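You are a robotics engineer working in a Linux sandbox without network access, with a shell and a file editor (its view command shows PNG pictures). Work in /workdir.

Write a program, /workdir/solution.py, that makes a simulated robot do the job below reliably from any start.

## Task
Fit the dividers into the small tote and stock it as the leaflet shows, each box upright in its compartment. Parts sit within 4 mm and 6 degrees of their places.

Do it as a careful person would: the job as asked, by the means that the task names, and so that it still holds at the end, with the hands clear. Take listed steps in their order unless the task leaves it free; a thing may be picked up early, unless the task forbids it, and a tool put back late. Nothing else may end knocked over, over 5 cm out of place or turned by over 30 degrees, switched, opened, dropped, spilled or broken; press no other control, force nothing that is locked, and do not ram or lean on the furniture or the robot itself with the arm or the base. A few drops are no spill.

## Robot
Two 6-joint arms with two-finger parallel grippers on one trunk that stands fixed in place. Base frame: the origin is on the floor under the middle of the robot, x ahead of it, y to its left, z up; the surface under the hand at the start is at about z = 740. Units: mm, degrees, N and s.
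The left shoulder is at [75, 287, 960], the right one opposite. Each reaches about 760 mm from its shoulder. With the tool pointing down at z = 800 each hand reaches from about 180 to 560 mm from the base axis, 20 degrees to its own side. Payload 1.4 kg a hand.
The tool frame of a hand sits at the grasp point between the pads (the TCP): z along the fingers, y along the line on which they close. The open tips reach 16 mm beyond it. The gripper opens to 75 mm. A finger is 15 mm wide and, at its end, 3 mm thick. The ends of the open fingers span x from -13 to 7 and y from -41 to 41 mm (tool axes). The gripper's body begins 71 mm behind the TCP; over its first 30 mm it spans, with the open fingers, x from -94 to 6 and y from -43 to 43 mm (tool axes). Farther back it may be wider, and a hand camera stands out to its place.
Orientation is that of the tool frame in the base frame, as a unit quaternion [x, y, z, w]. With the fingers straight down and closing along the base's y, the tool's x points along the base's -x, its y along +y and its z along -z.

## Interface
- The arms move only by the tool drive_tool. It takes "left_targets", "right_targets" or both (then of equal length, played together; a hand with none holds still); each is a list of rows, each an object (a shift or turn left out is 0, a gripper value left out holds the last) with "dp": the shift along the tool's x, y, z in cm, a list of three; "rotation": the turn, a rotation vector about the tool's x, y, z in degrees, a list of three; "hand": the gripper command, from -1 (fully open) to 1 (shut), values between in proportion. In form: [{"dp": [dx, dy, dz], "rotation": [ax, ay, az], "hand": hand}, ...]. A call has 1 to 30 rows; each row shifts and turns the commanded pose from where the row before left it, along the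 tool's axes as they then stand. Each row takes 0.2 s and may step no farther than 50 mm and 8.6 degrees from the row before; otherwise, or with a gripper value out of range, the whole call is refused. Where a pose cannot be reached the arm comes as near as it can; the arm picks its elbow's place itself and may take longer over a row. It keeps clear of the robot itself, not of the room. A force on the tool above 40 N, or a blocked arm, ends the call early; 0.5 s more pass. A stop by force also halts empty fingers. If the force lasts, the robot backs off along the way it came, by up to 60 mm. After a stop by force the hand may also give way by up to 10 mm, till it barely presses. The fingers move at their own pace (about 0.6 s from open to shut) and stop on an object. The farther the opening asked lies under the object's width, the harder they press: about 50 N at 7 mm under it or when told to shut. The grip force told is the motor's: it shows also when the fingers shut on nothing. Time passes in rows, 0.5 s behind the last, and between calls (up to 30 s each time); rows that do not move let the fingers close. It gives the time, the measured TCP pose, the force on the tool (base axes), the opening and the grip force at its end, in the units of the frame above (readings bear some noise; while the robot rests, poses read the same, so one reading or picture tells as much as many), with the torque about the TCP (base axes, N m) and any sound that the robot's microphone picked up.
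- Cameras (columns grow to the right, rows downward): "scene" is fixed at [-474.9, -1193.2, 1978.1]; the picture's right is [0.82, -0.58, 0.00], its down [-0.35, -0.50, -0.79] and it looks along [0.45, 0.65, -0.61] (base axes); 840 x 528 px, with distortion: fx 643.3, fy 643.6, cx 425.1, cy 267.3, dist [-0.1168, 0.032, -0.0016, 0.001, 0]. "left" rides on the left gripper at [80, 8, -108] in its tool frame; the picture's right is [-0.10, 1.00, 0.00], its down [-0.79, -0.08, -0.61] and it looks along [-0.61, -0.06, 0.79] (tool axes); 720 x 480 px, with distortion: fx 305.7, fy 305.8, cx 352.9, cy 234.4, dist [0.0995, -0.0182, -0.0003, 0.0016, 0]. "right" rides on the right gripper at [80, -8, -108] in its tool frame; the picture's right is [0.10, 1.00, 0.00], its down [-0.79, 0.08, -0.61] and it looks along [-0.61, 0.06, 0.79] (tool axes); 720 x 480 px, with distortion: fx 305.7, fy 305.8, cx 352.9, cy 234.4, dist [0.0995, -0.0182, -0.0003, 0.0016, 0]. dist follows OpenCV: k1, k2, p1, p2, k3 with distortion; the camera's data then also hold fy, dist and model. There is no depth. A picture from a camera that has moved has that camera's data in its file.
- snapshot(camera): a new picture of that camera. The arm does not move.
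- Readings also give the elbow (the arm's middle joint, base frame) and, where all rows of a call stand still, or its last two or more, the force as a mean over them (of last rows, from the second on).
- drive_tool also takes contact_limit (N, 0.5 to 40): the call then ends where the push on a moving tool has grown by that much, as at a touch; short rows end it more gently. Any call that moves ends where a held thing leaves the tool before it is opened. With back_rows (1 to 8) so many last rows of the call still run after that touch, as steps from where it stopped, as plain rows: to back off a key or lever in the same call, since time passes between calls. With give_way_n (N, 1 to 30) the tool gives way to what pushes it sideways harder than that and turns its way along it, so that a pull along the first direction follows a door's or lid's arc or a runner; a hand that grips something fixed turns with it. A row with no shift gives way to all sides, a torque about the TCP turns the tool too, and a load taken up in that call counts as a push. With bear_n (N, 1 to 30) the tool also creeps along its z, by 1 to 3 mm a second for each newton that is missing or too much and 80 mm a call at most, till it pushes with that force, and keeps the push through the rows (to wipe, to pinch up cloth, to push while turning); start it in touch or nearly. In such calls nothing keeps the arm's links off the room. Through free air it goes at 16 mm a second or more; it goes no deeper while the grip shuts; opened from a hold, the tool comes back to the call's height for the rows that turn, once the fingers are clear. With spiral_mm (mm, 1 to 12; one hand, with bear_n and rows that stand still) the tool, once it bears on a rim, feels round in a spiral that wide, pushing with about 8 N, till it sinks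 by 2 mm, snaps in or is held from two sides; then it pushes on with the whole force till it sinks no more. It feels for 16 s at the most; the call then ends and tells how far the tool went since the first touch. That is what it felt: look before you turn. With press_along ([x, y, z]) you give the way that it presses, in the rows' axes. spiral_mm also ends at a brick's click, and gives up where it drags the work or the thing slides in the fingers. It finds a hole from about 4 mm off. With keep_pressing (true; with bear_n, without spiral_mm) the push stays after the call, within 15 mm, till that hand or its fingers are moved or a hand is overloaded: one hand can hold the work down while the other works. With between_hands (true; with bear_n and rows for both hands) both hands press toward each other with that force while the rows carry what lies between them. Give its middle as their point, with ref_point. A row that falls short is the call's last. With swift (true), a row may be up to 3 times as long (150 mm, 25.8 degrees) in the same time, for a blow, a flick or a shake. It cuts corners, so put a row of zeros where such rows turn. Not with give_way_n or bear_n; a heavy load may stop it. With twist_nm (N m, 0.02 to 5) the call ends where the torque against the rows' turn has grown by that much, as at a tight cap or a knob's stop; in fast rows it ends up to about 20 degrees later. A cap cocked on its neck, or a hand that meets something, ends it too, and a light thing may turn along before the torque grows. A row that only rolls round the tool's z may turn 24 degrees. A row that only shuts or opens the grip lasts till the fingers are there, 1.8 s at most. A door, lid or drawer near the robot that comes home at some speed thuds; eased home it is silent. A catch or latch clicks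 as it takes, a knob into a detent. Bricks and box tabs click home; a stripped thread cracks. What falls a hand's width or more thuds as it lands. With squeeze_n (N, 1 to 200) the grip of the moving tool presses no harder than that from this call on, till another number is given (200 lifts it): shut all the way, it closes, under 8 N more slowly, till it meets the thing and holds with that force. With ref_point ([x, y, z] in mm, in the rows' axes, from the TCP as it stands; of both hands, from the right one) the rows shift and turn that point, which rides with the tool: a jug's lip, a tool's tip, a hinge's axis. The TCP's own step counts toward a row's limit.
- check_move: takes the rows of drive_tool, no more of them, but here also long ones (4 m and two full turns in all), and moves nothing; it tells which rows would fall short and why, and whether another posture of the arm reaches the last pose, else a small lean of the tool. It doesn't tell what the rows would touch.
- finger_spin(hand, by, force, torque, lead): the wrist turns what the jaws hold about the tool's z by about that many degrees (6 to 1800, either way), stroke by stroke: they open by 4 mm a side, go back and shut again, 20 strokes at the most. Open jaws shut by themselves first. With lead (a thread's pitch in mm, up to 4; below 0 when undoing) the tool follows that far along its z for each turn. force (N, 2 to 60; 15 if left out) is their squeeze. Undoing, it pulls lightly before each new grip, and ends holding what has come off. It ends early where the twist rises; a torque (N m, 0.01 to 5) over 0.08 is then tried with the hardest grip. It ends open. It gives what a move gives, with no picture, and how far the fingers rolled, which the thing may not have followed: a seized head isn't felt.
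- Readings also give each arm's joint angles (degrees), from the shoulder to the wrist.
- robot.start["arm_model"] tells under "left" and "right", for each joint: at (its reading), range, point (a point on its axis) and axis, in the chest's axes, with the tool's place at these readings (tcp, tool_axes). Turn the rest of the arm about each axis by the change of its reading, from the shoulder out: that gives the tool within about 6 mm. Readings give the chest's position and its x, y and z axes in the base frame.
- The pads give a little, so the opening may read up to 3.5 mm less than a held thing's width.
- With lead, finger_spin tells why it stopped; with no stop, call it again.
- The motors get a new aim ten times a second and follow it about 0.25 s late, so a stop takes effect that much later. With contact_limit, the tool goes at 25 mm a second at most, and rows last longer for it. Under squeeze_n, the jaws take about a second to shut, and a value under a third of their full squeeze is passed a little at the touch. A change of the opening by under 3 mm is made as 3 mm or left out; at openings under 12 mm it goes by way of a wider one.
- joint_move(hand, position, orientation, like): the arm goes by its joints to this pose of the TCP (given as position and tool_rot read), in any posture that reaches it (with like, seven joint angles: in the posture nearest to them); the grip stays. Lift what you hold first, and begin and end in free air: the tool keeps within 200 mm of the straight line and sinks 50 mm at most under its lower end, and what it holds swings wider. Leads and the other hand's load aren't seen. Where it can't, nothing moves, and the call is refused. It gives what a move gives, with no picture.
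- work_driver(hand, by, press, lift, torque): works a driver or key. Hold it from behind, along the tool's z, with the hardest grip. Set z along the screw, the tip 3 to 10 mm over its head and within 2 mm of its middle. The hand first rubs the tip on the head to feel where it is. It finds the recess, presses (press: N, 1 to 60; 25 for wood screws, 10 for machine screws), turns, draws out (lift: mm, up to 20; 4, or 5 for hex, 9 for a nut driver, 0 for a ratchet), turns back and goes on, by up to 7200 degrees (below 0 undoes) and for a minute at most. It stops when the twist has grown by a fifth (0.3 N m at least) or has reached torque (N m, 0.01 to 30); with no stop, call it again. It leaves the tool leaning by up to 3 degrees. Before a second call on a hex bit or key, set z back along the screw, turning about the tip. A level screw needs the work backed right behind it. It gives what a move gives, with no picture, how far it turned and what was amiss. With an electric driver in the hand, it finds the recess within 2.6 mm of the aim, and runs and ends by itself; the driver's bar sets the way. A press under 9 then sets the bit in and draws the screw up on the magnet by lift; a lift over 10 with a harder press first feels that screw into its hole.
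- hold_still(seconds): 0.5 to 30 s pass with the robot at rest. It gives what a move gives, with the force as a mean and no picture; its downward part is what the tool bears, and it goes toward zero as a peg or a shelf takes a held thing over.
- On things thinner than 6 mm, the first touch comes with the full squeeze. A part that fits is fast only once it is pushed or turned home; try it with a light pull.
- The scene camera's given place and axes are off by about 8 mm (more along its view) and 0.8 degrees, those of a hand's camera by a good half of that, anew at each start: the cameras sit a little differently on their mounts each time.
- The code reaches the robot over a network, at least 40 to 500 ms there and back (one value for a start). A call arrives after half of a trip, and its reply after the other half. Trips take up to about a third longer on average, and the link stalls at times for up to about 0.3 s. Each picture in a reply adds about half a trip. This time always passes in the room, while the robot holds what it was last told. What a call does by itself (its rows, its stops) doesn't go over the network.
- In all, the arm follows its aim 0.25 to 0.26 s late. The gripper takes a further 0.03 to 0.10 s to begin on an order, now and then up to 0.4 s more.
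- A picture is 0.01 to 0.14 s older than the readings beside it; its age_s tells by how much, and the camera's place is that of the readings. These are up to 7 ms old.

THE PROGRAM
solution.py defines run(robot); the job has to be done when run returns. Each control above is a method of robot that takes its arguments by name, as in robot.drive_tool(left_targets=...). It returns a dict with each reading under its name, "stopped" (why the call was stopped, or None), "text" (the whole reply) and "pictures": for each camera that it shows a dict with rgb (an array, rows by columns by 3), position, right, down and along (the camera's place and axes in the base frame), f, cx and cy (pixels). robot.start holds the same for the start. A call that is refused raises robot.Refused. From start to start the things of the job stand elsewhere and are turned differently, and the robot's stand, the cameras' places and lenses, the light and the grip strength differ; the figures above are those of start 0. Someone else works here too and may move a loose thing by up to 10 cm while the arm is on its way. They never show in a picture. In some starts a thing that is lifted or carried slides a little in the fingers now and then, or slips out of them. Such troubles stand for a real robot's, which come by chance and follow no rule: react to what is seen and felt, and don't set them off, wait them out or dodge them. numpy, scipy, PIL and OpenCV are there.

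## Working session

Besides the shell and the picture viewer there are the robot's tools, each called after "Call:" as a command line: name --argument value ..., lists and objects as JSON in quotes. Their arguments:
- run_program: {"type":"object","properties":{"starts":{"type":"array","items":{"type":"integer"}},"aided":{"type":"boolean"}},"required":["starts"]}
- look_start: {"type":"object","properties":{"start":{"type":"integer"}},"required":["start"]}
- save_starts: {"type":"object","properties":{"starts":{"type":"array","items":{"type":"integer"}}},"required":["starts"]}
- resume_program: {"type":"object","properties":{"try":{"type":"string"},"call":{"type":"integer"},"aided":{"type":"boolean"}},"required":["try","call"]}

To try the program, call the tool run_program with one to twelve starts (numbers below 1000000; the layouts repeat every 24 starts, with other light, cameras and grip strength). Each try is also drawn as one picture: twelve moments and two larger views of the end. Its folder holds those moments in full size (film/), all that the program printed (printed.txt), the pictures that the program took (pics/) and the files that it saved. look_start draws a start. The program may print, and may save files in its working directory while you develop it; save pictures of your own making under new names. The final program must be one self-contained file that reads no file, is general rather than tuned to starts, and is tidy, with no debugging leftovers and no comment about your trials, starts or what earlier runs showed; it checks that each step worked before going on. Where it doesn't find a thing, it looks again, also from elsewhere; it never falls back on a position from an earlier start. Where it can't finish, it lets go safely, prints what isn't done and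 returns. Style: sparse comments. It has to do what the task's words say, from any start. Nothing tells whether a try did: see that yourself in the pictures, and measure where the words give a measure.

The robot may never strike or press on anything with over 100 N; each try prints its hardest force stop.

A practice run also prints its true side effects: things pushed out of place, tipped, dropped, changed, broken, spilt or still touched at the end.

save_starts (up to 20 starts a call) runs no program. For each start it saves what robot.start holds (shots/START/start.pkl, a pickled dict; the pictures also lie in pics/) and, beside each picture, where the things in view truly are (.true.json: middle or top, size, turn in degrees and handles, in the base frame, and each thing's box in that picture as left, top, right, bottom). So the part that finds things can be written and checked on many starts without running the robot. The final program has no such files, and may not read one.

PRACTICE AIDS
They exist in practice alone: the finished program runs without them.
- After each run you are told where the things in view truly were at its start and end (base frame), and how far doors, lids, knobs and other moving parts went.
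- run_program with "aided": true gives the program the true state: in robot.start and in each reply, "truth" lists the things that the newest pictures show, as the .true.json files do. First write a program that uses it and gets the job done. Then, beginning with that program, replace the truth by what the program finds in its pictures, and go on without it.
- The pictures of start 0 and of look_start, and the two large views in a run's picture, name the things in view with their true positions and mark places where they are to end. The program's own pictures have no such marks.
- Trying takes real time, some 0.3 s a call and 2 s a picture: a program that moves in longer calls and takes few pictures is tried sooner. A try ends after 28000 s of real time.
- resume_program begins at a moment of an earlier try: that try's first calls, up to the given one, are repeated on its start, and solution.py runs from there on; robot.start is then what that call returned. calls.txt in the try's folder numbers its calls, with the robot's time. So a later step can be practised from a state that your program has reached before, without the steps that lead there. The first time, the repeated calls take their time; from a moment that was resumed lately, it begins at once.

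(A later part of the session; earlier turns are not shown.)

```bash
cd /workdir && cat mod/g_arm.py mod/h_job.py
```

```text
# ---------------------------------------------------------------- moving

DITHER = np.outer([1.6, -1.6, 1.3, -1.1, 0.9, -0.7, 0.4, 0], FRICTION * [1, 1, -1, 1, 1, 1])
MOST_BIAS = np.array([0.6, 1.4, 1.0, 2.5, 1.5, 1.2])
PARKED = np.array([-35, -12, 105, 70, 90, 0.0])
# What the robot keeps clear of by its own readings: its plate, its column and the arms' feet.
TRUNK = [(shift(30, 0, 830), np.array([139, 440, 36])), (shift(0, 0, 1200), np.array([65, 65, 500])),
         *[(shift(60, y, 930), np.array([68, 68, 70])) for y in (-300, 300)]]


class Mishap(Exception):
    """A step did not go as planned; the job takes stock and goes on."""


class Arm(Limb):
    def __init__(self, robot, state, side):
        super().__init__(state, side, robot.start)
        self.robot, self.grip_force = robot, 0
        self.aim, self.bias, self.rows_since_sync = self.q, np.zeros(6), np.inf

    def read(self, reply):
        self.moved_to(self.joints_read(reply))
        self.opening, self.grip_force = reply[self.side + "_opening"], reply[self.side + "_finger_force"]

    def send(self, rows, **options):
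        for k in range(0, len(rows), 30):
            reply = self.robot.drive_tool(**{self.side + "_targets": rows[k:k + 30]}, **options)
            self.read(reply)
            trouble = reply["stopped"] or next((key for key in reply if "out of reach" in key), None)
            if trouble:
                self.aim, self.bias, self.rows_since_sync = self.q, np.zeros(6), np.inf
                raise Mishap(f"{self.side} arm: {trouble}")
        self.rows_since_sync += len(rows)

    def resync(self):
        """Makes the commanded pose known: rows only add to it, and their errors add up."""
        T = forward(self.sign, self.aim)
        try:
            self.read(self.robot.joint_move(hand=self.side, position=T[:3, 3].tolist(),
                                            orientation=Rotation.from_matrix(T[:3, :3]).as_quat().tolist(),
                                            like=np.insert(self.aim, 2, 0).tolist()))
            self.rows_since_sync = 0
        except self.robot.Refused:
            note("REFUSED resync")
            pass

    def drive(self, waypoints, speed=40):
        """Goes through joint waypoints, in rows of at most speed mm."""
        if self.rows_since_sync == np.inf:
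            self.resync()
        path = [self.aim]
        for q in waypoints:
            way = forward(self.sign, np.linspace(path[-1], q, 9))
            steps = to_twist(inverse(way[:-1]) @ way[1:])
            count = 8 * max(norm(steps[:, :3]).max() / speed, norm(steps[:, 3:]).max() / min(speed / 5, 8))
            path += list(np.linspace(path[-1], q, 1 + max(1, int(np.ceil(count))))[1:])
        poses = forward(self.sign, np.array(path))
        self.aim = path[-1]
        self.send([{"dp": (step[:3] / 10).tolist(), "rotation": step[3:].tolist()}
                   for step in to_twist(inverse(poses[:-1]) @ poses[1:])])

    def set_opening(self, opening, **options):
        self.send([{"hand": float(np.clip(1 - opening / 37.5, -1, 1))}, {}], **options)

    def reach(self, T):
        q = self.joints_for(T)
        if np.min(joint_margin(q)) < -0.5:
            raise Mishap(f"out of the {self.side} arm's reach")
        return q

    def raised(self, T, height):
        """The pose straight above T, by that height or as far as the arm reaches."""
        rises = shift(z=np.linspace(0, height, 25)) @ T
        return rises[np.cumprod(joint_margin(self.joints_for(rises[1:])) > 2).sum()]

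    def glide(self, T, speed=15, dither=DITHER):
        """Goes in a straight line, leading each joint by its friction, and comes to rest there."""
        start = self.pose()
        twist = to_twist(inverse(start) @ T)
        count = int(np.ceil(max(norm(twist[:3]) / speed, norm(twist[3:]) * 5 / speed, 1)))
        line = np.vstack([self.q, self.reach(start @ from_twist(np.arange(1, count + 1)[:, None] / count * twist))])
        lead = FRICTION * np.clip(np.diff(line, axis=0) / 0.2, -1, 1) * 0.8
        self.drive([*(line[1:] + lead + self.bias), *(line[-1] + self.bias + dither)])
        if len(dither):
            self.learn(line[-1])

    def settle(self, T):
        """Shakes the joints free of their friction at a pose nearby."""
        q = self.reach(T)
        self.drive(q + self.bias + DITHER)
        self.learn(q)

    def learn(self, q):
        """Takes a part of the miss into the bias; less of what mere friction may explain."""
        miss = np.clip(q - self.q, -2.5 * FRICTION, 2.5 * FRICTION)
        self.bias = np.clip(self.bias + 0.8 * miss - 0.4 * np.clip(miss, -FRICTION, FRICTION), -MOST_BIAS, MOST_BIAS)

    def lift(self, height):
        self.glide(self.raised(self.pose(), height), dither=DITHER[:0])

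    def clearance(self, q, solids, opening=None, load=None, between=(), other=None):
        """The room in mm around the arm at each row of joints; the fingers may touch the solids between them."""
        q, opening = np.atleast_2d(q), self.opening if opening is None else opening
        slight = np.vstack([finger_points(opening, side) for side in (-1, 1)] + ([] if load is None else [load]))
        true, read = self.frames(q), with_tool(link_frames(self.sign, q))
        centres, points = self.ball_centres(true), apply(true[:, 6], slight)
        radii, hand = self.balls[:, 3] + np.where(self.links < 3, 10, 4), self.links > 2
        rooms = [np.minimum(gap(centres, [*solids, *between]), centres[..., 2] - TABLE) - radii,
                 np.minimum(gap(points, solids, 35), points[..., 2] - TABLE),
                 gap(self.ball_centres(read)[:, hand], TRUNK) - radii[hand] + 10,
                 gap(apply(read[:, 6], slight), TRUNK, 35)]
        if other is not None:
            rooms.append((norm(centres[:, :, None] - other[:, :3]) - other[:, 3]).min(2) - radii - 15)
            rooms.append((norm(points[:, ::3, None] - other[:, :3]) - other[:, 3]).min(2) - 15)
        return np.hstack(rooms).min(1)

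    def load(self):
        return apply(self.held.local(), thinned(SHAPES[self.held.kind].edges[:, 0], 90)) if self.held else None

    def bulk(self, q=None):
        """Balls (x, y, z, radius) that take in the arm and, with the smallest radius, its fingers and load."""
        frames = self.frames(self.q if q is None else q)
        slight = np.vstack([finger_points(self.opening, side)[::4] for side in (-1, 1)]
                           + ([self.load()[::2]] if self.held else []))
        return np.vstack([np.column_stack([self.ball_centres(frames), self.balls[:, 3]]),
                          np.column_stack([apply(frames[6], slight), np.full(len(slight), 4)])])

    def route(self, goal, solids, other):
        """Joint waypoints that keep the arm and its load clear on the way to the goal, or None."""
        def room(q):
            return self.clearance(q, solids, load=self.load(), other=other)

        ends = np.array([self.q, goal])
        tools, rooms = self.pose(ends), room(ends)

        def free(a, b):
            way = np.linspace(a, b, 2 + int(abs(b - a).max() / 3))
            off = norm(self.pose(way)[:, None, :3, 3] - tools[:, :3, 3])
            return (room(way) >= np.minimum((rooms - 3 + 0.15 * off).min(1), 22)).all()

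        if free(self.q, goal):
            return [goal]
        inward = (self.stand.anchor[:3, 3] - tools[:, :3, 3]) * [1, 1, 0]
        for attempt in range(200):
            raised = pose(inward * RNG.uniform(-0.002 * attempt, min(0.02 * attempt, 0.5), (2, 1))
                          + Z * RNG.uniform(20, 60 + 2 * attempt, (2, 1)))
            vias = self.joints_for(raised @ tools) + RNG.normal(size=(2, 6)) * max(attempt - 30, 0) / 8
            if joint_margin(vias).min() > 3 and free(self.q, vias[0]) and free(vias[1], goal):
                middle = vias.mean(0) + (PARKED - vias.mean(0)) * [0, 1, 1, 0, 0, 0] * RNG.uniform(0.2, 1)
                if free(*vias):
                    return [*vias, goal]
                if free(vias[0], middle) and free(middle, vias[1]):
                    return [vias[0], middle, vias[1], goal]
        return None


# ---------------------------------------------------------------- going places and looking

def slab(top):
    """The space over the whole table up to that height."""
    return shift(520, 0, TABLE), np.array([400, 800, top - TABLE])


class Cell:
    def __init__(self, robot):
        self.robot, state = robot, Filter(46)
        self.arms = [Arm(robot, state, side) for side in ("right", "left")]
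        self.world = World(state, self.arms)
        self.surveyed = False

    def other(self, arm):
        return self.arms[arm is self.arms[0]]

    def obstacles(self, but=()):
        solids = self.world.solids(but=[*but, *(arm.held for arm in self.arms)])
        solids += [stand for kind, stand in self.world.stands.items() if kind not in but]
        if not self.surveyed:
            solids.append(slab(870))
        if not self.world.of_kind("leaflet"):
            solids.append((shift(800, 0, TABLE), np.array([200, 380, 280])))
        return solids

    def travel(self, arm, goal):
        """Goes to these joints, if it can above all that someone may have moved unseen."""
        solids, other = self.obstacles(), self.other(arm).bulk()
        high = arm.clearance([arm.q, goal], [slab(828)], load=arm.load()).min() > 0
        way = high and arm.route(goal, [*solids, slab(828)], other) or arm.route(goal, solids, other)
        if not way:
            raise Mishap(f"no free way for the {arm.side} arm")
        arm.bias = arm.bias * 0.5
        arm.drive(way, 28 if arm.held else 42)
        if arm.rows_since_sync > 200:
            arm.resync()

    def park(self, arm):
        if abs(arm.aim - PARKED).max() > 1:
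            self.travel(arm, PARKED)

    def look(self, arm):
        return self.world.see(arm, self.robot.snapshot(camera=arm.side)["pictures"][arm.side])

    def viewpoint(self, arm, targets, worth, ranges, other=None, count=3000):
        """Joints from which the camera has the best view; worth(eyes, visible) rates each candidate."""
        azimuth, slant = RNG.uniform(-180, 180, count), RNG.uniform(5, 60, count)
        aims = targets[RNG.integers(len(targets), size=(count, 3))]
        aims = np.where(RNG.random((count, 1)) < 0.5, aims.mean(1), aims[:, 0])
        cameras = (pose(aims) @ turn(Z, azimuth) @ turn(X, 180 + slant) @ shift(z=-RNG.uniform(*ranges, count))
                   @ turn(Z, RNG.normal(0, 20, count)) @ turn(X, -RNG.uniform(15, 30, count)))
        joints = arm.joints_for(cameras @ inverse(arm.camera.local()))
        reached = joint_margin(joints) > 8
        joints, cameras = joints[reached], cameras[reached]
        other = self.other(arm).bulk() if other is None else other
        eyes = cameras[:, :3, 3]
        visible = arm.lens.locate(apply(inverse(cameras), targets), arm.lens.cover(arm.outline(arm.camera)[:3], 14, rim=16))[1]
        visible &= ~hidden(eyes, targets, self.world.solids(but=[limb.held for limb in self.arms]))
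        sight = targets - eyes[:, None]
        for *centre, radius in other[other[:, 3] > 4]:
            along = np.clip((sight * (centre - eyes[:, None])).sum(-1) / (sight ** 2).sum(-1), 0, 1)
            visible &= norm(eyes[:, None] + along[..., None] * sight - centre) > radius + 5
        rating = worth(eyes, visible) * (1 - abs(joints - arm.q).max(1) / 900)
        order = np.argsort(-rating)
        for best in (order[k:k + 25] for k in range(0, len(order), 25)):
            roomy = arm.clearance(joints[best], self.obstacles(), load=arm.load(), other=other) > 25
            if roomy.any():
                return joints[best[roomy][0]], rating[best[roomy][0]], visible[best[roomy][0]]
        return arm.q, 0, np.zeros(len(targets), bool)

    def inspect(self, points, arms=None, ranges=(170, 400)):
        """Looks at these points, all in one picture if it can, with the arm that sees them best."""
        def worth(eyes, visible):
            return visible.mean(1) ** 4 * (1 - norm(eyes - points.mean(0)) / 1200)

        options = [(*self.viewpoint(arm, points, worth, ranges), arm) for arm in arms or self.arms]
        q, _, _, arm = max(options, key=lambda option: option[1])
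        self.travel(arm, q)
        return self.look(arm)

    def missing(self):
        return [kind for kind, count in COUNTS.items() if len(self.world.of_kind(kind)) < count]

    def survey(self):
        """Looks over the table until everything has been seen."""
        spots = grid(range(180, 830, 45), range(-680, 580, 45), [830])
        unseen = np.ones(len(spots))

        def in_range(eyes):
            return norm(spots - eyes[:, None]) < np.minimum(500, 1.7 * (eyes[:, 2:] - 830))

        for turn_number in range(30):
            arm = self.arms[turn_number // 4 % 2]
            searching = self.surveyed or turn_number >= 8
            if searching and not self.missing():
                break
            self.park(self.other(arm))
            leads = [lead for lead in self.world.leads if lead[0] in self.missing()]
            if searching and turn_number % 2 == 0 and leads:
                kind, T = leads[-1 - turn_number // 2 % len(leads)]
                self.inspect(apply(T, 1.15 * SHAPES[kind].skin[SHAPES[kind].skin_normals[:, 2] > 0.1]), ranges=(220, 450))
                continue

            def worth(eyes, visible):
                return (visible * in_range(eyes)) @ unseen

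            q, _, visible = self.viewpoint(arm, spots, worth, (260, 420))
            self.travel(arm, q)
            self.look(arm)
            unseen[visible & in_range(arm.camera.pose()[None, :3, 3])[0]] *= 0.3
        self.surveyed = True
```

```bash
cd /workdir && cat mod/i_plan.py
```

```text
# ---------------------------------------------------------------- planning

Move = collections.namedtuple("Move", "cost arm thing grasp goal")
NO_MOVE = Move(np.inf, None, None, None, None)
EASY, HARD = 15, 40


def grasps_of(kind):
    """Tool poses in a thing's frame, and what speaks against each."""
    half = SHAPES[kind].half
    if kind in BOXES:
        pitch, along = grid((-20, -10, 0, 10, 20, 30, 37, 44, 51, 58, 65), (0, -6, -12, -17)).T
        cost = (along / 6) ** 2
    else:
        pitch, along = grid((-40, -30, -20, -10, 0, 10, 20, 30, 37, 44, 51, 58), np.arange(24 - half[0], half[0] - 22, 7)).T
        cost = (along / 28) ** 2
    tip = 15 * np.cos(np.radians(pitch)) + 6 * abs(np.sin(np.radians(pitch)))
    return shift(along, 0, half[2] - 22 + tip) @ pointing(0, pitch), cost + (pitch / 20) ** 2


def turns_of(kind):
    return turn(Z, np.arange(0, 360, 90 if kind in BOXES else 180))


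def misfit(kind, T, goal):
    """The twist from a goal to the nearest like pose of a thing."""
    twists = to_twist(inverse(goal) @ T @ turns_of(kind))
    return twists[np.argmin(norm(twists[:, 3:]))]


def openings_of(kind):
    """How far the fingers may open beside a thing, the widest first."""
    return (75, 70, 66, 62) if kind in BOXES else (24, 15)


class Planner(Cell):
    def __init__(self, robot):
        super().__init__(robot)
        self.setbacks = []

    @property
    def tote(self):
        return self.world.of_kind("tote")[0]

    def over_tote(self, points):
        return (abs(apply(inverse(self.tote.pose()), points)[..., :2]) < self.tote.shape.half[:2]).all(-1)

    def occupant(self, slot):
        """The thing that stands in a slot, well or not."""
        kind, local = slot
        for thing in self.world.of_kind(kind):
            twist = misfit(kind, thing.pose(), self.tote.pose() @ local)
            if not thing.held and norm(twist[:3]) < 20 and norm(twist[3:]) < 25:
                return thing
        return None

    def loose(self):
        placed = [self.occupant(slot) for step in STEPS for slot in step]
        return [thing for thing in self.world.things if thing not in placed and thing.kind in (*BOXES, *DIVIDERS)]

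    def strain(self, arm, thing, T, grasps, rise, but=(), least=1):
        """What it costs to have the thing at T in each grasp and each of its like turns; infinite where it cannot be."""
        tools = T @ turns_of(thing.kind) @ grasps[:, None]
        joints = arm.joints_for(shift(z=(0, min(rise, 45), rise)) @ tools[:, :, None])
        margin = joint_margin(joints).min(-1)
        able = margin > least + 2
        cost = np.where(able, np.maximum(12 - margin, 0) / 2, np.inf)
        if able.any():
            room = arm.clearance(joints[able][:, :2].reshape(-1, 6), self.obstacles(but=[thing, *but]),
                                 openings_of(thing.kind)[-1], between=thing.solids(T))
            room = room.reshape(-1, 2).min(1)
            cost[able] += np.where(room > least, np.maximum(7 - room, 0), np.inf)
        for limb, tool in self.setbacks:
            if limb is arm:
                off = inverse(tool) @ tools
                cost += 12 * np.exp(-(norm(off[..., :3, 3]) / 30) ** 2 - 12 * (3 - np.trace(off[..., :3, :3], 0, -2, -1)))
        return cost

    def best_move(self, thing, start, goal, memo, but=(), rises=(45, 88)):
        """The cheapest way to bring a thing from one pose to another, as if the things in but were not there."""
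        grasps, costs = grasps_of(thing.kind)
        best = Move(np.inf, None, thing, None, goal)
        for arm in self.arms:
            strains = []
            for T, rise in zip((start, goal), rises):
                key = (arm, thing, T.tobytes(), rise, *but)
                if key not in memo:
                    memo[key] = self.strain(arm, thing, T, grasps, rise, but)
                strains.append(memo[key])
                if strains[0].min() == np.inf:
                    break
            total = costs + sum(strain.min(1) for strain in strains)
            k = np.argmin(total)
            if total[k] < best.cost:
                best = Move(total[k], arm, thing, turns_of(thing.kind)[np.argmin(strains[0][k])] @ grasps[k], goal)
        return best

    def free_spots(self, box, near, away=None):
        """Poses on the table with room around them for a box, the handiest first."""
        spots = grid(range(220, 561, 20), range(-560, 501, 20), [TABLE + 10])
        room = gap(spots, self.obstacles(but=[box]))
        free = (room > 52) & ~self.over_tote(spots) & (away is None or norm(spots[:, :2] - away) > 230)
        spots, room = spots[free], room[free]
        spots = spots[np.argsort(norm(spots[:, :2] - near) - 3 * room + RNG.uniform(0, 120, len(spots)))][:60]
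        return shift(spots[:, 0], spots[:, 1], TABLE + box.shape.half[2]) @ turn(Z, RNG.uniform(-45, 45, len(spots)))

    def relay(self, thing, goal, stops, memo):
        """The first of two moves that bring a thing to its goal by way of one of the stops."""
        found = [NO_MOVE]
        for stop in stops:
            second = self.best_move(thing, stop, goal, memo)
            first = self.best_move(thing, thing.pose(), stop, memo) if second.cost < np.inf else NO_MOVE
            if first.cost < np.inf:
                found.append(first._replace(cost=first.cost + second.cost + 6))
            if len(found) > 6:
                break
        return min(found, key=lambda move: move.cost)

    def clear_away(self, box, away, memo):
        """A move that takes a box out of the way."""
        moves = [self.best_move(box, box.pose(), stop, memo) for stop in self.free_spots(box, box.pose()[:2, 3], away)[:12]]
        return min([NO_MOVE, *moves], key=lambda move: move.cost)

    def unblock(self, move, memo):
        """A move that takes away the box that hinders this one most."""
        thing, spot = move.thing, move.thing.pose()[:2, 3]
        found = [NO_MOVE]
        for box in self.loose():
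            if box.kind in BOXES and box is not thing and min(norm(box.pose()[:2, 3] - [spot, move.goal[:2, 3]])) < 220:
                freed = self.best_move(thing, thing.pose(), move.goal, memo, [box])
                if freed.cost + 6 < move.cost:
                    away = self.clear_away(box, spot, memo)
                    found.append(away._replace(cost=away.cost + freed.cost + 6))
        return min(found, key=lambda move: move.cost)

    def assign(self, slots, memo):
        """A direct move for each of the slots."""
        moves = []
        for kind in dict.fromkeys(kind for kind, _ in slots):
            goals = [self.tote.pose() @ local for name, local in slots if name == kind]
            things = [thing for thing in self.loose() if thing.kind == kind]
            table = [[self.best_move(thing, thing.pose(), goal, memo) for thing in things] for goal in goals]
            moves += min(([row[k] for row, k in zip(table, order)]
                          for order in itertools.permutations(range(len(things)), min(len(goals), len(things)))),
                         key=lambda chosen: sum(min(move.cost, HARD) for move in chosen))
        return moves

    def plan(self, slots):
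        """The next move, for the slot that is hardest to fill."""
        memo = {}
        moves = sorted(self.assign(slots, memo), key=lambda move: -move.cost)
        for move in moves:
            options = [move]
            if move.cost > EASY:
                if move.thing.kind in BOXES:
                    stops = self.free_spots(move.thing, (move.goal + move.thing.pose())[:2, 3] * [0.3, 0.5])
                else:
                    stops = [other.goal for other in moves if other is not move]
                options += [self.relay(move.thing, move.goal, stops, memo), self.unblock(move, memo)]
            best = min(options, key=lambda option: option.cost)
            if best.cost < np.inf:
                return best
        return NO_MOVE

    def plan_drag(self, kind, slots):
        """A small move of a stand, by one of its dividers, that brings them all within easy reach; else NO_MOVE."""
        dividers = [thing for thing in self.world.of_kind(kind) if not thing.parent]
        (place, half), memo, others = self.world.stands[kind], {}, self.obstacles(but=[kind, *dividers])
        goals = [self.tote.pose() @ local for _, local in slots]
        points = np.vstack([apply(place, grid(*[np.linspace(-1, 1, 9)] * 2, [1]) * half)]
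                           + [apply(divider.pose(), divider.shape.edges[::3, 0]) for divider in dividers])

        def worst(D, bound):
            cost = 0
            for divider in sorted(dividers, key=lambda divider: -costs.get(divider, 0)):
                if cost < bound:
                    cost = max(cost, min(self.best_move(divider, D @ divider.pose(), goal, memo, dividers).cost for goal in goals))
                    costs.setdefault(divider, cost)
            return cost

        costs = {}
        for divider in dividers:
            costs[divider] = min(self.best_move(divider, divider.pose(), goal, memo, dividers).cost for goal in goals)
        best = NO_MOVE._replace(cost=min(max(costs.values(), default=0), 99) - 10)
        for _ in range(80 * (best.cost > 5)):
            twist = np.array([*apply(turn(Z, RNG.uniform(0, 360)), X[None] * RNG.uniform(10, 38))[0], 0, 0, RNG.uniform(-22, 22)])
            way = place @ from_twist(np.linspace(0.2, 1, 5)[:, None] * twist) @ inverse(place)
            if gap(apply(way, points), others).min() < min(8, gap(points, others).min()):
                continue
            cost = worst(way[-1], best.cost) + norm(twist) / 20
            for divider in dividers * int(cost < best.cost):
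                move = self.best_move(divider, divider.pose(), way[-1] @ divider.pose(), memo, dividers, (45, 45))
                if cost + move.cost / 5 < best.cost:
                    best = move._replace(cost=cost + move.cost / 5)
        return best if best.arm else NO_MOVE
```

```bash
cd /workdir && cat mod/j_do.py mod/z_debug.py
```

```text
# ---------------------------------------------------------------- handling

RIM = 35 - FLOOR
CRUISE = 868
SLIDE = np.array([1, 0.1, 1, 0.1, 1, 0.1])


class Handler(Planner):
    def steer(self, arm, target, error, tries, watchers=(), leash=10):
        """Corrects the tool toward target() until the pictures put error() at 1 or less; False if it stays far off."""
        def astray():
            return norm((target() - arm.pose())[:3, 3]) > leash

        for _ in range(tries):
            for _ in range(2):
                if error() > 0.8 and not astray():
                    arm.settle(target())
            for watcher in (*watchers, arm):
                self.look(watcher)
            note("steer", round(error(), 2), to_twist(inverse(target()) @ arm.pose()))
            if error() <= 1 or astray():
                break
        return error() < 2.5 and not astray()

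    def widest(self, arm, thing, T, tool):
        """The widest opening that leaves the fingers some room beside the thing at T, and that room."""
        q, solids = arm.reach(tool), self.obstacles(but=[thing])
        rooms = {opening: min(arm.clearance(q, solids, opening, between=thing.solids(T))[0], 4)
                 for opening in openings_of(thing.kind)}
        return max(rooms.items(), key=lambda item: item[1])

    @staticmethod
    def holding(arm):
        return arm.held and arm.grip_force > 2 and (
            abs(arm.opening - 2 * arm.held.shape.half[1] + 1) < (4 if arm.held.kind in BOXES else 1.2))

    def approach(self, arm, thing, grasp):
        """Brings the open fingers round a thing."""
        planned = thing.pose()

        def target():
            if thing not in self.world.things or norm(to_twist(inverse(planned) @ thing.pose())) > 8:
                raise Mishap(f"the {thing.name} is not where it was")
            return thing.pose() @ grasp

        def error():
            return max(abs(to_twist(inverse(target()) @ arm.pose())) / (3, 1.8, 2.5, 1.2, 1.5, 1.2))

        self.park(self.other(arm))
        arm.set_opening(self.widest(arm, thing, planned, target())[0])
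        self.travel(arm, arm.reach(arm.raised(target(), max(CRUISE - target()[2, 3], 45))))
        if self.look(arm).get(thing, 0) < 0.6 and self.look(arm).get(thing, 0) < 0.6:
            self.setbacks.append((arm, target()))
            self.world.lose(thing)
            raise Mishap(f"the {thing.name} is not seen at its place")
        if self.widest(arm, thing, thing.pose(), target())[1] < -1:
            raise Mishap(f"there is no room to take the {thing.name}")
        arm.glide(shift(z=28) @ target(), dither=DITHER[2:])
        self.look(arm)
        arm.glide(target())
        if not self.steer(arm, target, error, 3, leash=12):
            self.setbacks.append((arm, target()))
            raise Mishap(f"the fingers do not get round the {thing.name}")

    def grip(self, arm, thing, grasp):
        self.approach(arm, thing, grasp)
        # The pads square the thing up; its y axis is then the one on which they close.
        seen = inverse(arm.pose()) @ thing.pose() @ turns_of(thing.kind)
        seen = seen[np.argmax(seen[:, 1, 1])]
        pitch = np.degrees(np.arctan2(seen[0, 2], seen[0, 0]))
        thing.attach(arm, pose(seen[:3, 3] * [1, 0, 1]) @ turn(Y, pitch), (1.2, 0.6, 1.2, 0.5, 1, 0.5))
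        arm.held = thing
        arm.set_opening(0, squeeze_n=20 if thing.kind in BOXES else 200)
        note("grip", arm.opening)
        if not self.holding(arm):
            raise Mishap(f"the {thing.name} is not in the grip")
        if thing.kind in BOXES:
            thing.shape = thing.shape.squeezed(arm.opening)

    def check_hold(self, arm, watcher=None):
        """Finds in pictures how the load sits in the fingers."""
        thing = arm.held
        for looseness in (1.5, 5, 15):
            thing.loosen(looseness * SLIDE)
            share = self.look(watcher or arm).get(thing, 0)
            note("hold", arm.opening, to_twist(inverse(thing.local())))
            if share > 0.55 and self.holding(arm):
                return
        raise Mishap(f"the {thing.name} has slipped")

    def hoist(self, arm):
        """Lifts the load until it clears everything that stands on the table."""
        lowest = apply(arm.held.pose(), arm.held.shape.half * CORNERS)[:, 2].min()
        arm.lift(max(TABLE + 112 - lowest, 0))
        self.check_hold(arm)

    def let_go(self, arm, T, sigma):
        thing = arm.held
        opening = self.widest(arm, thing, T, arm.pose())[0]
        arm.held, thing.shape = None, SHAPES[thing.kind]
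        if self.over_tote(T[None, :3, 3])[0]:
            thing.attach(self.tote, inverse(self.tote.pose()) @ T, sigma)
        else:
            thing.attach(None, T, sigma * np.array(ON_TABLE))
        arm.set_opening(opening)
        arm.bias = np.zeros(6)
        arm.glide(shift(z=26) @ arm.pose(), 8, DITHER[:0])
        arm.lift(max(CRUISE - arm.pose()[2, 3], 25))
        self.look(arm)

    def facing(self, arm, goal):
        """The like turn of a goal that suits the arm's present hold best, or None."""
        thing = arm.held
        goals = goal @ turns_of(thing.kind)
        cost = self.strain(arm, thing, goal, inverse(thing.local())[None], 80, least=-2)[0]
        return goals[np.argmin(cost)] if cost.min() < np.inf else None

    def follower(self, goal):
        """A function that gives the goal, which moves with the tote if it lies in it."""
        local = inverse(self.tote.pose()) @ goal
        return (lambda: self.tote.pose() @ local) if self.over_tote(goal[None, :3, 3])[0] else (lambda: goal)

    def set_box(self, arm, goal, from_above=True):
        box, place = arm.held, self.follower(goal)

        def tool(rise):
            return shift(z=rise) @ place() @ inverse(box.local())

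        def miss(rise):
            return to_twist(inverse(shift(z=rise) @ place()) @ box.pose())

        def stage(rise, tolerance, tries, speed, leash=10):
            arm.glide(tool(rise), speed)
            box.loosen(0.4 * SLIDE)
            if not self.steer(arm, lambda: tool(rise), lambda: max(abs(miss(rise)) / tolerance), tries, leash=leash):
                raise Mishap(f"the {box.name} does not go down to its place")

        if from_above:
            self.travel(arm, arm.reach(arm.raised(tool(0), 112)))
            self.check_hold(arm)
            stage(RIM + 7, (2, 2, 3, 1.5, 1.5, 2), 4, 15, leash=25)
            stage(RIM - 18, (2.5, 2.5, 4, 1.5, 1.5, 2), 2, 6)
        stage(5, (1.3, 1.3, 2.5, 1, 1, 1.5), 3, 12)
        for _ in range(4):
            arm.settle(tool(-0.5))
            if max(abs(miss(0)[:3]) / (1, 1, 1.5)) < 1:
                break
        note("down", miss(0))
        self.let_go(arm, place() @ from_twist(miss(0) * ON_TABLE), (1.5, 1.5, 0.4, 0.3, 0.3, 1.5))
        note("SET", misfit(box.kind, box.pose(), place()))

    def watch(self, arm, place):
        """Brings the other hand's camera to where it sees both ends of the divider and of its place."""
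        divider, watcher = arm.held, self.other(arm)
        half = divider.shape.half[0]
        marks = apply(place, np.vstack([grid((-half, half), [0], RIM + np.array([-22, 8, 38])),
                                        grid((-half - 6, half + 6), (-25, 25), [38])]))

        def worth(eyes, visible):
            sight = eyes - marks.mean(0)
            return visible.mean(1) ** 6 * (1 - norm(sight) / 800) * (0.4 + abs(sight @ place[:3, 1]) / norm(sight))

        sweep = np.vstack([arm.bulk(), arm.bulk(arm.reach(place @ inverse(divider.local())))])
        q, rating, visible = self.viewpoint(watcher, marks, worth, (150, 380), sweep, 8000)
        note("watch", rating, visible * 1)
        self.travel(watcher, q)
        self.check_hold(arm, watcher)

    def insert(self, arm, goal):
        """Tips one end of a divider in, slides it to the wall, levels it and lowers it home."""
        divider, watcher, place = arm.held, self.other(arm), self.follower(goal)
        half = divider.shape.half[0]

        def placed(rise, dip=0, slide=0):
            return place() @ shift(low * slide, 0, rise - 30) @ turn(Y, low * np.degrees(dip / half)) @ shift(z=30)

        def tool(*where):
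            return placed(*where) @ inverse(divider.local())

        def ends(*where):
            """Where the two bottom corners are from their places, the low one first."""
            corners = np.array([[low * half, 0, -30], [-low * half, 0, -30]])
            return (apply(divider.pose(), corners) - apply(placed(*where), corners)) @ place()[:3, :3] * [low, 1, 1]

        def stage(where, tolerance, tries, leash=11):
            arm.glide(tool(*where), 8)
            self.tote.loosen((0.7, 0.7, 0, 0, 0, 0.3))
            divider.loosen((0.4, 0.2, 0.4, 0.2, 0.4, 0.1))
            if not self.steer(arm, lambda: tool(*where), lambda: (abs(ends(*where)) / tolerance).max(),
                              tries, [watcher], leash):
                note("ends", where, ends(*where).ravel())
                raise Mishap(f"the {divider.name} does not go into its slots")
            note("ends", where, ends(*where).ravel())

        margins = {}
        for low in (-1, 1):
            margins[low] = min(joint_margin(arm.joints_for(tool(RIM + 12, 7, -2))), 10)
        low = max(margins, key=margins.get)
        self.travel(arm, arm.reach(arm.raised(tool(0, 7, -2), RIM + 30)))
        self.check_hold(arm)
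        self.watch(arm, place())
        stage((RIM + 12, 7, -2), (1.2, 1.5, 2.5), 5, leash=25)
        stage((RIM + 1, 7, -2), (1.8, 2, 3), 1)
        stage((RIM + 1, 7, 0.5), (1.5, 1.5, 2.5), 2)
        stage((RIM - 10, 0, 0), (4, 2.5, 4), 2)
        stage((36, 0, 0), (4, 1.5, 4), 2)
        stage((12, 0, 0), (4, 3, 4), 2)
        stage((-2, 0, 0), (4, 3, 3.5), 2)
        note("home", ends(0).ravel())
        self.let_go(arm, divider.pose(), (0.7, 0.7, 1.5, 0.5, 0.5, 0.3))
        self.look(watcher)
        note("SEATED", ends(0).ravel())

    def drag(self, move):
        """Moves a stand over the table by one of its dividers."""
        arm, divider, start = move.arm, move.thing, move.thing.pose()
        riders = [thing for thing in self.world.of_kind(divider.kind) if thing is not divider and not thing.parent]
        self.grip(arm, divider, move.grasp)
        before = divider.pose()
        try:
            arm.glide(move.goal @ inverse(start) @ arm.pose(), 4)
        finally:
            twist = to_twist(inverse(start) @ divider.pose() @ inverse(before) @ start) * ON_TABLE
            D = start @ from_twist(twist) @ inverse(start)
            note("dragged", twist, to_twist(inverse(start) @ move.goal))
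            for rider in riders:
                rider.attach(None, D @ rider.pose(), (3, 3, 0.1, 0.05, 0.05, 3))
            place, half = self.world.stands[divider.kind]
            self.world.stands[divider.kind] = D @ place, half
            self.let_go(arm, D @ start, (2, 2, 0, 0, 0, 2))

    def nudge(self, move):
        """Sets a box right within its compartment."""
        self.grip(move.arm, move.thing, move.grasp)
        T = move.thing.pose()
        self.set_box(move.arm, T @ inverse(from_twist(misfit(move.thing.kind, T, move.goal))), from_above=False)

    def deliver(self, arm, place):
        """Brings the load to place(), with a few tries."""
        thing = arm.held
        for tries_left in (2, 1, 0):
            try:
                self.hoist(arm)
                goal = self.facing(arm, place())
                if goal is None:
                    raise Mishap(f"the {thing.name} cannot be brought to its place in this hold")
                return self.set_box(arm, goal) if thing.kind in BOXES else self.insert(arm, goal)
            except Mishap as mishap:
                note("RETRY", mishap)
                if not (tries_left and self.holding(arm)):
                    raise

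    def carry(self, move):
        place = self.follower(move.goal)
        self.grip(move.arm, move.thing, move.grasp)
        self.deliver(move.arm, place)

    def put_down(self, arm):
        """Sets a box that could not be delivered on a free spot of the table."""
        box = arm.held
        for spot in self.free_spots(box, arm.pose()[:2, 3] * [0.7, 1]):
            if self.facing(arm, spot) is not None:
                return self.deliver(arm, lambda: spot)
        raise Mishap(f"there is no place to put the {box.name} down")


# ---------------------------------------------------------------- the job

SLOTS = [slot for step in STEPS for slot in step]


class Job(Handler):
    def __init__(self, robot):
        super().__init__(robot)
        self.dragged, self.corrections = set(), collections.Counter()
        self.inspected, self.focus = False, None

    def note_stands(self):
        for kind in DIVIDERS:
            poses = np.array([thing.pose() for thing in self.world.of_kind(kind) if not thing.parent])
            if len(poses) == COUNTS[kind]:
                self.world.stands[kind] = (pose([*poses[:, :2, 3].mean(0), TABLE + 11], poses[0, :3, :3]),
                                           np.array([68, 22 * len(poses) - 8, 11]))

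    def well_placed(self, slot):
        thing = self.occupant(slot)
        if thing is None:
            return False
        twist = misfit(thing.kind, thing.pose(), self.tote.pose() @ slot[1])
        if thing.kind in BOXES:
            return norm(twist[:2]) < 2.5 and twist[2] < 3 and norm(twist[3:]) < 4.2
        return abs(twist[1]) < 3.2 and twist[2] + abs(np.radians(twist[4])) * thing.shape.half[0] < 4

    def correct(self, slot):
        """Sets right what stands askew in a slot; False if that has been tried enough."""
        thing = self.occupant(slot)
        if thing is None or self.well_placed(slot) or self.corrections[thing] >= 3:
            return False
        self.corrections[thing] += 1
        self.inspect(apply(thing.pose(), thing.shape.half * CORNERS[1::2] * [1, 1, 1.1]))
        if thing is self.occupant(slot) and not self.well_placed(slot):
            move = self.best_move(thing, thing.pose(), self.tote.pose() @ slot[1], {})
            note("CORRECT", thing.kind, move.cost, misfit(thing.kind, thing.pose(), move.goal))
            if move.arm:
                (self.nudge if thing.kind in BOXES else self.carry)(move)
        return True

    def fill(self, slots):
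        kind = slots[0][0]
        if kind in self.world.stands and kind not in self.dragged:
            move = self.plan_drag(kind, slots)
            if move.arm:
                note("DRAG", kind, move.arm.side, move.cost, to_twist(move.grasp), move.goal[:3, 3])
                self.focus = move.thing.pose()
                self.drag(move)
            self.dragged.add(kind)
            return
        move = self.plan(slots)
        if not move.arm:
            self.focus = None
            raise Mishap(f"no way is found to fill the place of a {kind} one")
        note("MOVE", move.thing.kind, move.arm.side, move.cost, to_twist(move.grasp), move.thing.pose()[:3, 3], move.goal[:3, 3])
        self.focus = move.thing.pose()
        self.carry(move)

    def advance(self):
        """Does the next thing; False when nothing is left to do."""
        if self.missing():
            self.survey()
            if self.missing():
                raise RuntimeError(f"missing {self.missing()}")
        self.note_stands()
        for step in STEPS:
            empty = [slot for slot in step if not self.occupant(slot)]
            if any(map(self.correct, step)) or empty and (self.fill(empty) or True):
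                self.inspected = False
                return True
        if self.inspected:
            return False
        for arm in self.arms:
            self.park(self.other(arm))
            self.inspect(apply(self.tote.pose(), CORNERS[1::2] * [105, 155, 60]), [arm], (220, 400))
        self.inspected = True
        return True

    def recover(self):
        """Empties the hands, lifts them clear and looks at the place of the mishap."""
        for arm in self.arms:
            thing = arm.held
            if self.holding(arm):
                if thing.kind in DIVIDERS:
                    raise RuntimeError("held")
                self.put_down(arm)
            elif thing:
                self.focus, arm.held = thing.pose(), None
                self.world.lose(thing)
                self.look(arm)
                arm.set_opening(openings_of(thing.kind)[-1])
            if arm.pose()[2, 3] < CRUISE:
                arm.lift(CRUISE - arm.pose()[2, 3])
        if self.focus is not None:
            self.inspect(self.focus[:3, 3] * [1, 1, 0] + grid((-90, 90), (-90, 90), [TABLE + 40]), ranges=(250, 400))

    def do(self):
        for arm in self.arms:
            self.world.see(arm, self.robot.start["pictures"][arm.side])
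            arm.resync()
        mishaps, troubled = 0, False
        for _ in range(70):
            try:
                if troubled:
                    self.recover()
                troubled = False
                if not self.advance():
                    break
            except Mishap as mishap:
                note("MISHAP", mishap)
                print(mishap)
                mishaps, troubled = mishaps + 1, True
                if mishaps > 5:
                    break
        for arm in self.arms:
            self.park(arm)
        print(*[int(self.well_placed(slot)) for slot in SLOTS], sep="")


def run(robot):
    Job(robot).do()




# ---------------------------------------------------------------- development only
import time as _time, pickle as _pickle, traceback as _tb, os as _os
np.set_printoptions(precision=2, suppress=True, linewidth=220)
_NAMES = {'small tote': 'tote', 'long divider': 'long', 'short divider': 'short', 'candle bulb box': 'blue', 'gauze box': 'pink', 'loose tea box': 'red', 'hand cream box': 'orange', 'ear plug box': 'purple', 'small battery box': 'green'}
_D = dict(n=0, t0=_time.time(), calls=[], job=None, truth=None, sim=0)


def note(*a):
    with open('log.txt', 'a') as f:
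        print(f"[{_D['n']:3d}]", *[round(float(x), 2) if isinstance(x, (float, np.floating)) else x for x in a], file=f)


def _overlay(world, arm, view, ag):
    im = np.clip(view.rgb, 0, 255).astype(np.uint8)
    cs, _ = cv2.findContours(view.covered.astype(np.uint8), cv2.RETR_LIST, cv2.CHAIN_APPROX_NONE); cv2.drawContours(im, cs, -1, (255, 0, 255), 1)
    for t, e in world.in_sight(arm, view, world.things).items():
        T = inverse(arm.camera.pose()) @ t.pose(); uv = view.lens.pixels(apply(T, e[:, 0])); o = view.edge_offsets(T, e, 2)[0]
        for p, k in zip(uv, o): cv2.circle(im, tuple((p * 16).round().astype(int)), 12, (0, 255, 0) if abs(k) < .9 else (255, 0, 0), -1, cv2.LINE_AA, 4)
        cv2.putText(im, f"{t.kind[:3]}{ag.get(t, -1):.2f}", tuple(uv.mean(0).astype(int)), 0, .4, (255, 255, 0))
    return im


_see = World.see


def _see_logged(self, arm, picture):
    self.notes = []
    t = _time.time()
    ag = _see(self, arm, picture)
    _D['n'] += 1
    note('  see', arm.side[0], round(_time.time() - t, 1), ' '.join(f'{k.kind[:3]}{"*" if k.parent in self.arms else ""}{v:.2f}' for k, v in ag.items()))
    for k in self.notes:
        if k[-1] is not False and k[-1] is not np.False_ and k[0] != 'shade' or k[0] == 'review': note('       ', *k)
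    if _os.path.exists('log.txt'):
        cv2.imwrite(f"v{_D['n']:03d}.jpg", _overlay(self, arm, self.view, ag)[..., ::-1], [1, 88])
    return ag


World.see = _see_logged


class _Recorder:
    def __init__(self, robot):
        self.robot, self.start, self.Refused = robot, robot.start, robot.Refused

    def __getattr__(self, name):
        def call(**k):
            r = getattr(self.robot, name)(**k)
            _D['calls'].append((name, k, r))
            _D['sim'] = r.get('time', _D['sim'])
            if r.get('stopped'): note('STOPPED', r['stopped'])
            snd = [l for l in r.get('text', '').split('\n') if 'sound' in l.lower() or 'hear' in l.lower()]
            if snd: note('SOUND', snd)
            return r
        return call


_run = run
_init = Job.__init__


def _init2(self, robot):
    _D['job'] = self
    _init(self, robot)


Job.__init__ = _init2


def _report():
    job = _D['job']
    truth = {}
    for name, k, r in _D['calls']:
        if name == 'snapshot' and r.get('truth'):
            _D['truth'] = r['truth']
    for t in job.world.things:
        if t.parent is job.tote: note('FINAL', t.kind, to_twist(t.local()))
    note('FINAL tote', to_twist(job.tote.pose()))


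def run(robot):
    cv2.setNumThreads(1)
    try:
        _run(_Recorder(robot))
        _report()
    except Exception:
        note(_tb.format_exc())
        print(_tb.format_exc()[-500:])
    finally:
        print('pictures', _D['n'], 'calls', len(_D['calls']), 'sim', _D['sim'], 'real', round(_time.time() - _D['t0']))
        _pickle.dump(dict(start=robot.start, calls=_D['calls']), open('log.pkl', 'wb'))
```

```bash
cd /workdir && cp -r mod src/mod_v4 && cat tmp/t5.py tmp/replay.py tmp/hd.py tmp/sub.py; cat tmp/lib.py | head -40; cat tmp/fin.py; python -c "import scipy;print(scipy.__version__)"
```

```text
exec(open('/workdir/tmp/lib.py').read())
class R: pass
def setup(s,cls=None):
    r=R();r.start=pickle.load(open(f'/workdir/shots/{s}/start.pkl','rb'));c=(cls or Planner)(r);w=c.world;c.surveyed=True
    th={}
    for f in glob.glob(f'/workdir/shots/{s}/pics/*.true.json'):
        for t in json.load(open(f))['things']: th[(t['name'],tuple(t['centre']))]=t
    for t in th.values():
        k=NAMES[t['name']];y=wrap(t['yaw']-90,180) if k=='tote' else t['yaw']
        w.things.append(Thing(w.state,k,None,pose(t['centre'])@turn(Z,y),0))
    w.things.append(Thing(w.state,'leaflet',None,shift(c.tote.pose()[0,3]+175,c.tote.pose()[1,3],868),0))
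    for k,L in(('long',65),('short',65)):
        D=w.of_kind(k);w.stands[k]=(pose(np.r_[np.mean([d.pose()[:2,3] for d in D],0),751],D[0].pose()[:3,:3]),np.array([L,22*len(D)-8,11.]))
    return c
def desc(g):
    z=g[:3,2];p=np.degrees(np.arctan2(z[:2]@(-g[:2,0])/max(norm(g[:2,0]),1e-9),-z[2]));return f"p{p:.0f}o{norm(g[:2,3]):.0f}"
if __name__=='__main__':
  for s in eval(sys.argv[1]):
    c=setup(s);out=[];t0=time.time()
    for step in STEPS:
        kind=step[0][0]
        if kind in DIVIDERS:
            m=c.plan_drag(kind,step)
            if m.arm:
                D=m.goal@inverse(m.thing.pose());P,h=c.world.stands[kind];c.world.stands[kind]=(D@P,h)
                for d in c.world.of_kind(kind): d.anchor=D@d.anchor
                out.append(f"DRAG{kind[0]}:{m.arm.side[0]}{desc(m.grasp)}c{m.cost:.0f}{((D@P)[:2,3]-P[:2,3]).round()}{heading(D):.0f}")
        for it in range(9):
            slots=[sl for sl in step if not c.occupant(sl)]
            if sum(k=='green' for k,_ in slots)==1 and len(slots)==1 or not slots: break
            m=c.plan(slots)
            if not m.arm:
                out.append('FAIL'+str([(k,l[:2,3].round().tolist()) for k,l in slots]))
                for k,l in slots:
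                    f=[t for t in c.loose() if t.kind==k]
                    if f: out.append(str(f[0].pose()[:2,3].round()));f[0].anchor=c.tote.pose()@l
                break
            cost,arm,thing,g,goal=m;thing.anchor=goal
            rel=not any(norm((c.tote.pose()@l)[:3,3]-goal[:3,3])<1 for k,l in slots)
            if cost>9 or rel: out.append(f"{thing.kind[:3]}:{arm.side[0]}{desc(g)}c{cost:.0f}{'R' if rel else ''}")
        else: out.append('LOOP')
    print(s,round(time.time()-t0),*out,flush=True)
"""replay.py run n1 n2 ... : replays a run with its own code, dumps the job before these pictures"""
import sys,os,pickle,types,glob
import numpy as np,cv2
def load(path=None):
    src=open(path).read() if path else ''.join(open(f).read() for f in sorted(glob.glob('/workdir/mod/[a-y]_*.py')))
    src=src.split('# ---------------------------------------------------------------- development only')[0]
    m=types.ModuleType('sol');sys.modules['sol']=m;m.note=lambda *a:None
    exec(compile(src,'sol','exec'),m.__dict__);return m
class Done(BaseException): pass
class Fake:
    class Refused(Exception): pass
    def __init__(s,d): s.start=d['start'];s.calls=d['calls'];s.k=0
    def __getstate__(s): return {}
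    def __getattr__(s,name):
        if name.startswith('__'): raise AttributeError(name)
        def call(**k):
            if s.k>=len(s.calls): raise Done()
            n,kw,r=s.calls[s.k];s.k+=1
            if n!=name or (n=='snapshot' and kw!=k): print('diverged at call',s.k,n,name);raise Done()
            return r
        return call
if __name__=='__main__':
    run=sys.argv[1];want=set(map(int,sys.argv[2:]))
    m=load(f'/workdir/runs/{run}/solution.py');d=pickle.load(open(f'/workdir/runs/{run}/log.pkl','rb'))
    cv2.setNumThreads(1)
    job=m.Job(Fake(d));see=m.World.see;n=[0]
    def hooked(self,arm,picture):
        n[0]+=1
        if n[0] in want:
            self.view=None;pickle.dump((job,arm,picture),open(f'/workdir/tmp/st_{run}_{n[0]}.pkl','wb'))
            if n[0]==max(want): raise Done()
        return see(self,arm,picture)
    m.World.see=hooked
    try: job.do()
    except Done: print('done at',n[0])
import sys,time,glob;sys.path.insert(0,'/workdir/tmp')
import replay,pickle
from replay import Fake
m=replay.load();globals().update({k:v for k,v in m.__dict__.items() if not k.startswith('__')})
np.set_printoptions(precision=2,suppress=True,linewidth=220)
def st(f): return pickle.load(open(f'/workdir/tmp/st_{f}.pkl','rb'))
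def sub(f,a,b):
    f='/workdir/mod/'+f if '/' not in f else f
    s=open(f).read(); assert s.count(a)==1,(f,a,s.count(a)); open(f,'w').write(s.replace(a,b))
def between(f,a,b,new):
    f='/workdir/mod/'+f
    s=open(f).read(); assert s.count(a)==1,(f,a,s.count(a)); i=s.index(a); j=s.index(b,i); open(f,'w').write(s[:i]+new+s[j:])
import glob,pickle,time,sys,json
exec(''.join(open(f).read() for f in sorted(glob.glob('/workdir/mod/[a-y]_*.py'))))
np.set_printoptions(precision=2,suppress=True,linewidth=220)
NAMES={'small tote':'tote','long divider':'long','short divider':'short','candle bulb box':'blue','gauze box':'pink','loose tea box':'red','hand cream box':'orange','ear plug box':'purple','small battery box':'green'}
def overlay(world,arm,view,ag,sc=1):
    im=np.clip(view.rgb,0,255).astype(np.uint8);im=cv2.resize(im,None,fx=sc,fy=sc,interpolation=cv2.INTER_CUBIC)
    cs,_=cv2.findContours(cv2.resize(view.covered.astype(np.uint8),None,fx=sc,fy=sc,interpolation=0),cv2.RETR_LIST,cv2.CHAIN_APPROX_NONE);cv2.drawContours(im,cs,-1,(255,0,255),1)
    for t,e in world.in_sight(arm,view,list(world.things)+[t for t in ag if t not in world.things and t.kind=='fingers']).items():
        T=inverse(arm.camera.pose())@t.pose();uv=view.lens.pixels(apply(T,e[:,0]));o=view.edge_offsets(T,e,2)[0]
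        for p,k in zip(uv,o): cv2.circle(im,tuple((((p+.5)*sc-.5)*16).round().astype(int)),12,(0,255,0) if abs(k)<.9 else (255,0,0),-1,cv2.LINE_AA,4)
        cv2.putText(im,f"{t.kind[:3]}{ag.get(t,-1):.2f}",tuple((uv.mean(0)*sc).astype(int)),0,.4,(255,255,0))
    return im
def montage(ims,cols,f='/workdir/tmp/a.png',sc=1):
    ims=[cv2.resize(i,None,fx=sc,fy=sc,interpolation=cv2.INTER_AREA) for i in ims]
    while len(ims)%cols: ims.append(ims[0]*0)
    cv2.imwrite(f,np.vstack([np.hstack(ims[i:i+cols]) for i in range(0,len(ims),cols)])[...,::-1])
def compare(world,truth):
    out=[];A=[];B=[]
    for t in world.things:
        c=[u for u in truth if NAMES.get(u['name'])==t.kind]
        T=t.pose()
        if not c: out.append((t.kind,T[:3,3].round().tolist()));continue
        u=min(c,key=lambda u:norm(T[:2,3]-u['centre'][:2]));out.append((t.kind,(T[:3,3]-u['centre']).round(1).tolist(),round(float(wrap(heading(T)-u['yaw'],90)),1)))
    return out
import sys,pickle,re,numpy as np
sys.path.insert(0,'/workdir/tmp')
exec(open('/workdir/tmp/lib.py').read().split('def overlay')[0])
for run in sys.argv[1:]:
    d=pickle.load(open(f'/workdir/runs/{run}/log.pkl','rb'));log=open(f'/workdir/runs/{run}/log.txt').read()
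    S=[r['truth'] for n,k,r in d['calls'] if n=='snapshot' and r.get('truth')]
    est=[(m[0],np.array(m[1].split(),float)) for m in re.findall(r'FINAL (\w+) \[(.*?)\]',log)]
    out=[]
    if S:
        th={(t['name'],tuple(t['centre'])):t for s in S[-2:] for t in s}.values()
        tote=[t for t in th if 'tote' in t['name']][0];T=pose(tote['centre'])@turn(Z,wrap(tote['yaw']-90,180))
        for kind,L in SLOTS:
            c=[t for t in th if NAMES.get(t['name'])==kind and norm(apply(inverse(T),np.array([t['centre']]))[0]-L[:3,3])<20]
            e=[v[:3]-L[:3,3] for k,v in est if k==kind and norm(v[:3]-L[:3,3])<20]
            p=(apply(inverse(T),np.array([c[0]['centre']]))[0]-L[:3,3]) if c else None
            out.append(f"{kind[:2]} "+(f"{p[0]:.0f},{p[1]:.0f}" if c else '?')+(f"({e[0][0]:.1f},{e[0][1]:.1f})" if e else '(?)'))
    print(run,*[f"{w}{log.count(w)}" for w in ('RETRY','MISHAP','CORRECT','forget','REFUSED','SOUND')],'\n  ',' '.join(out))
1.16.1
```

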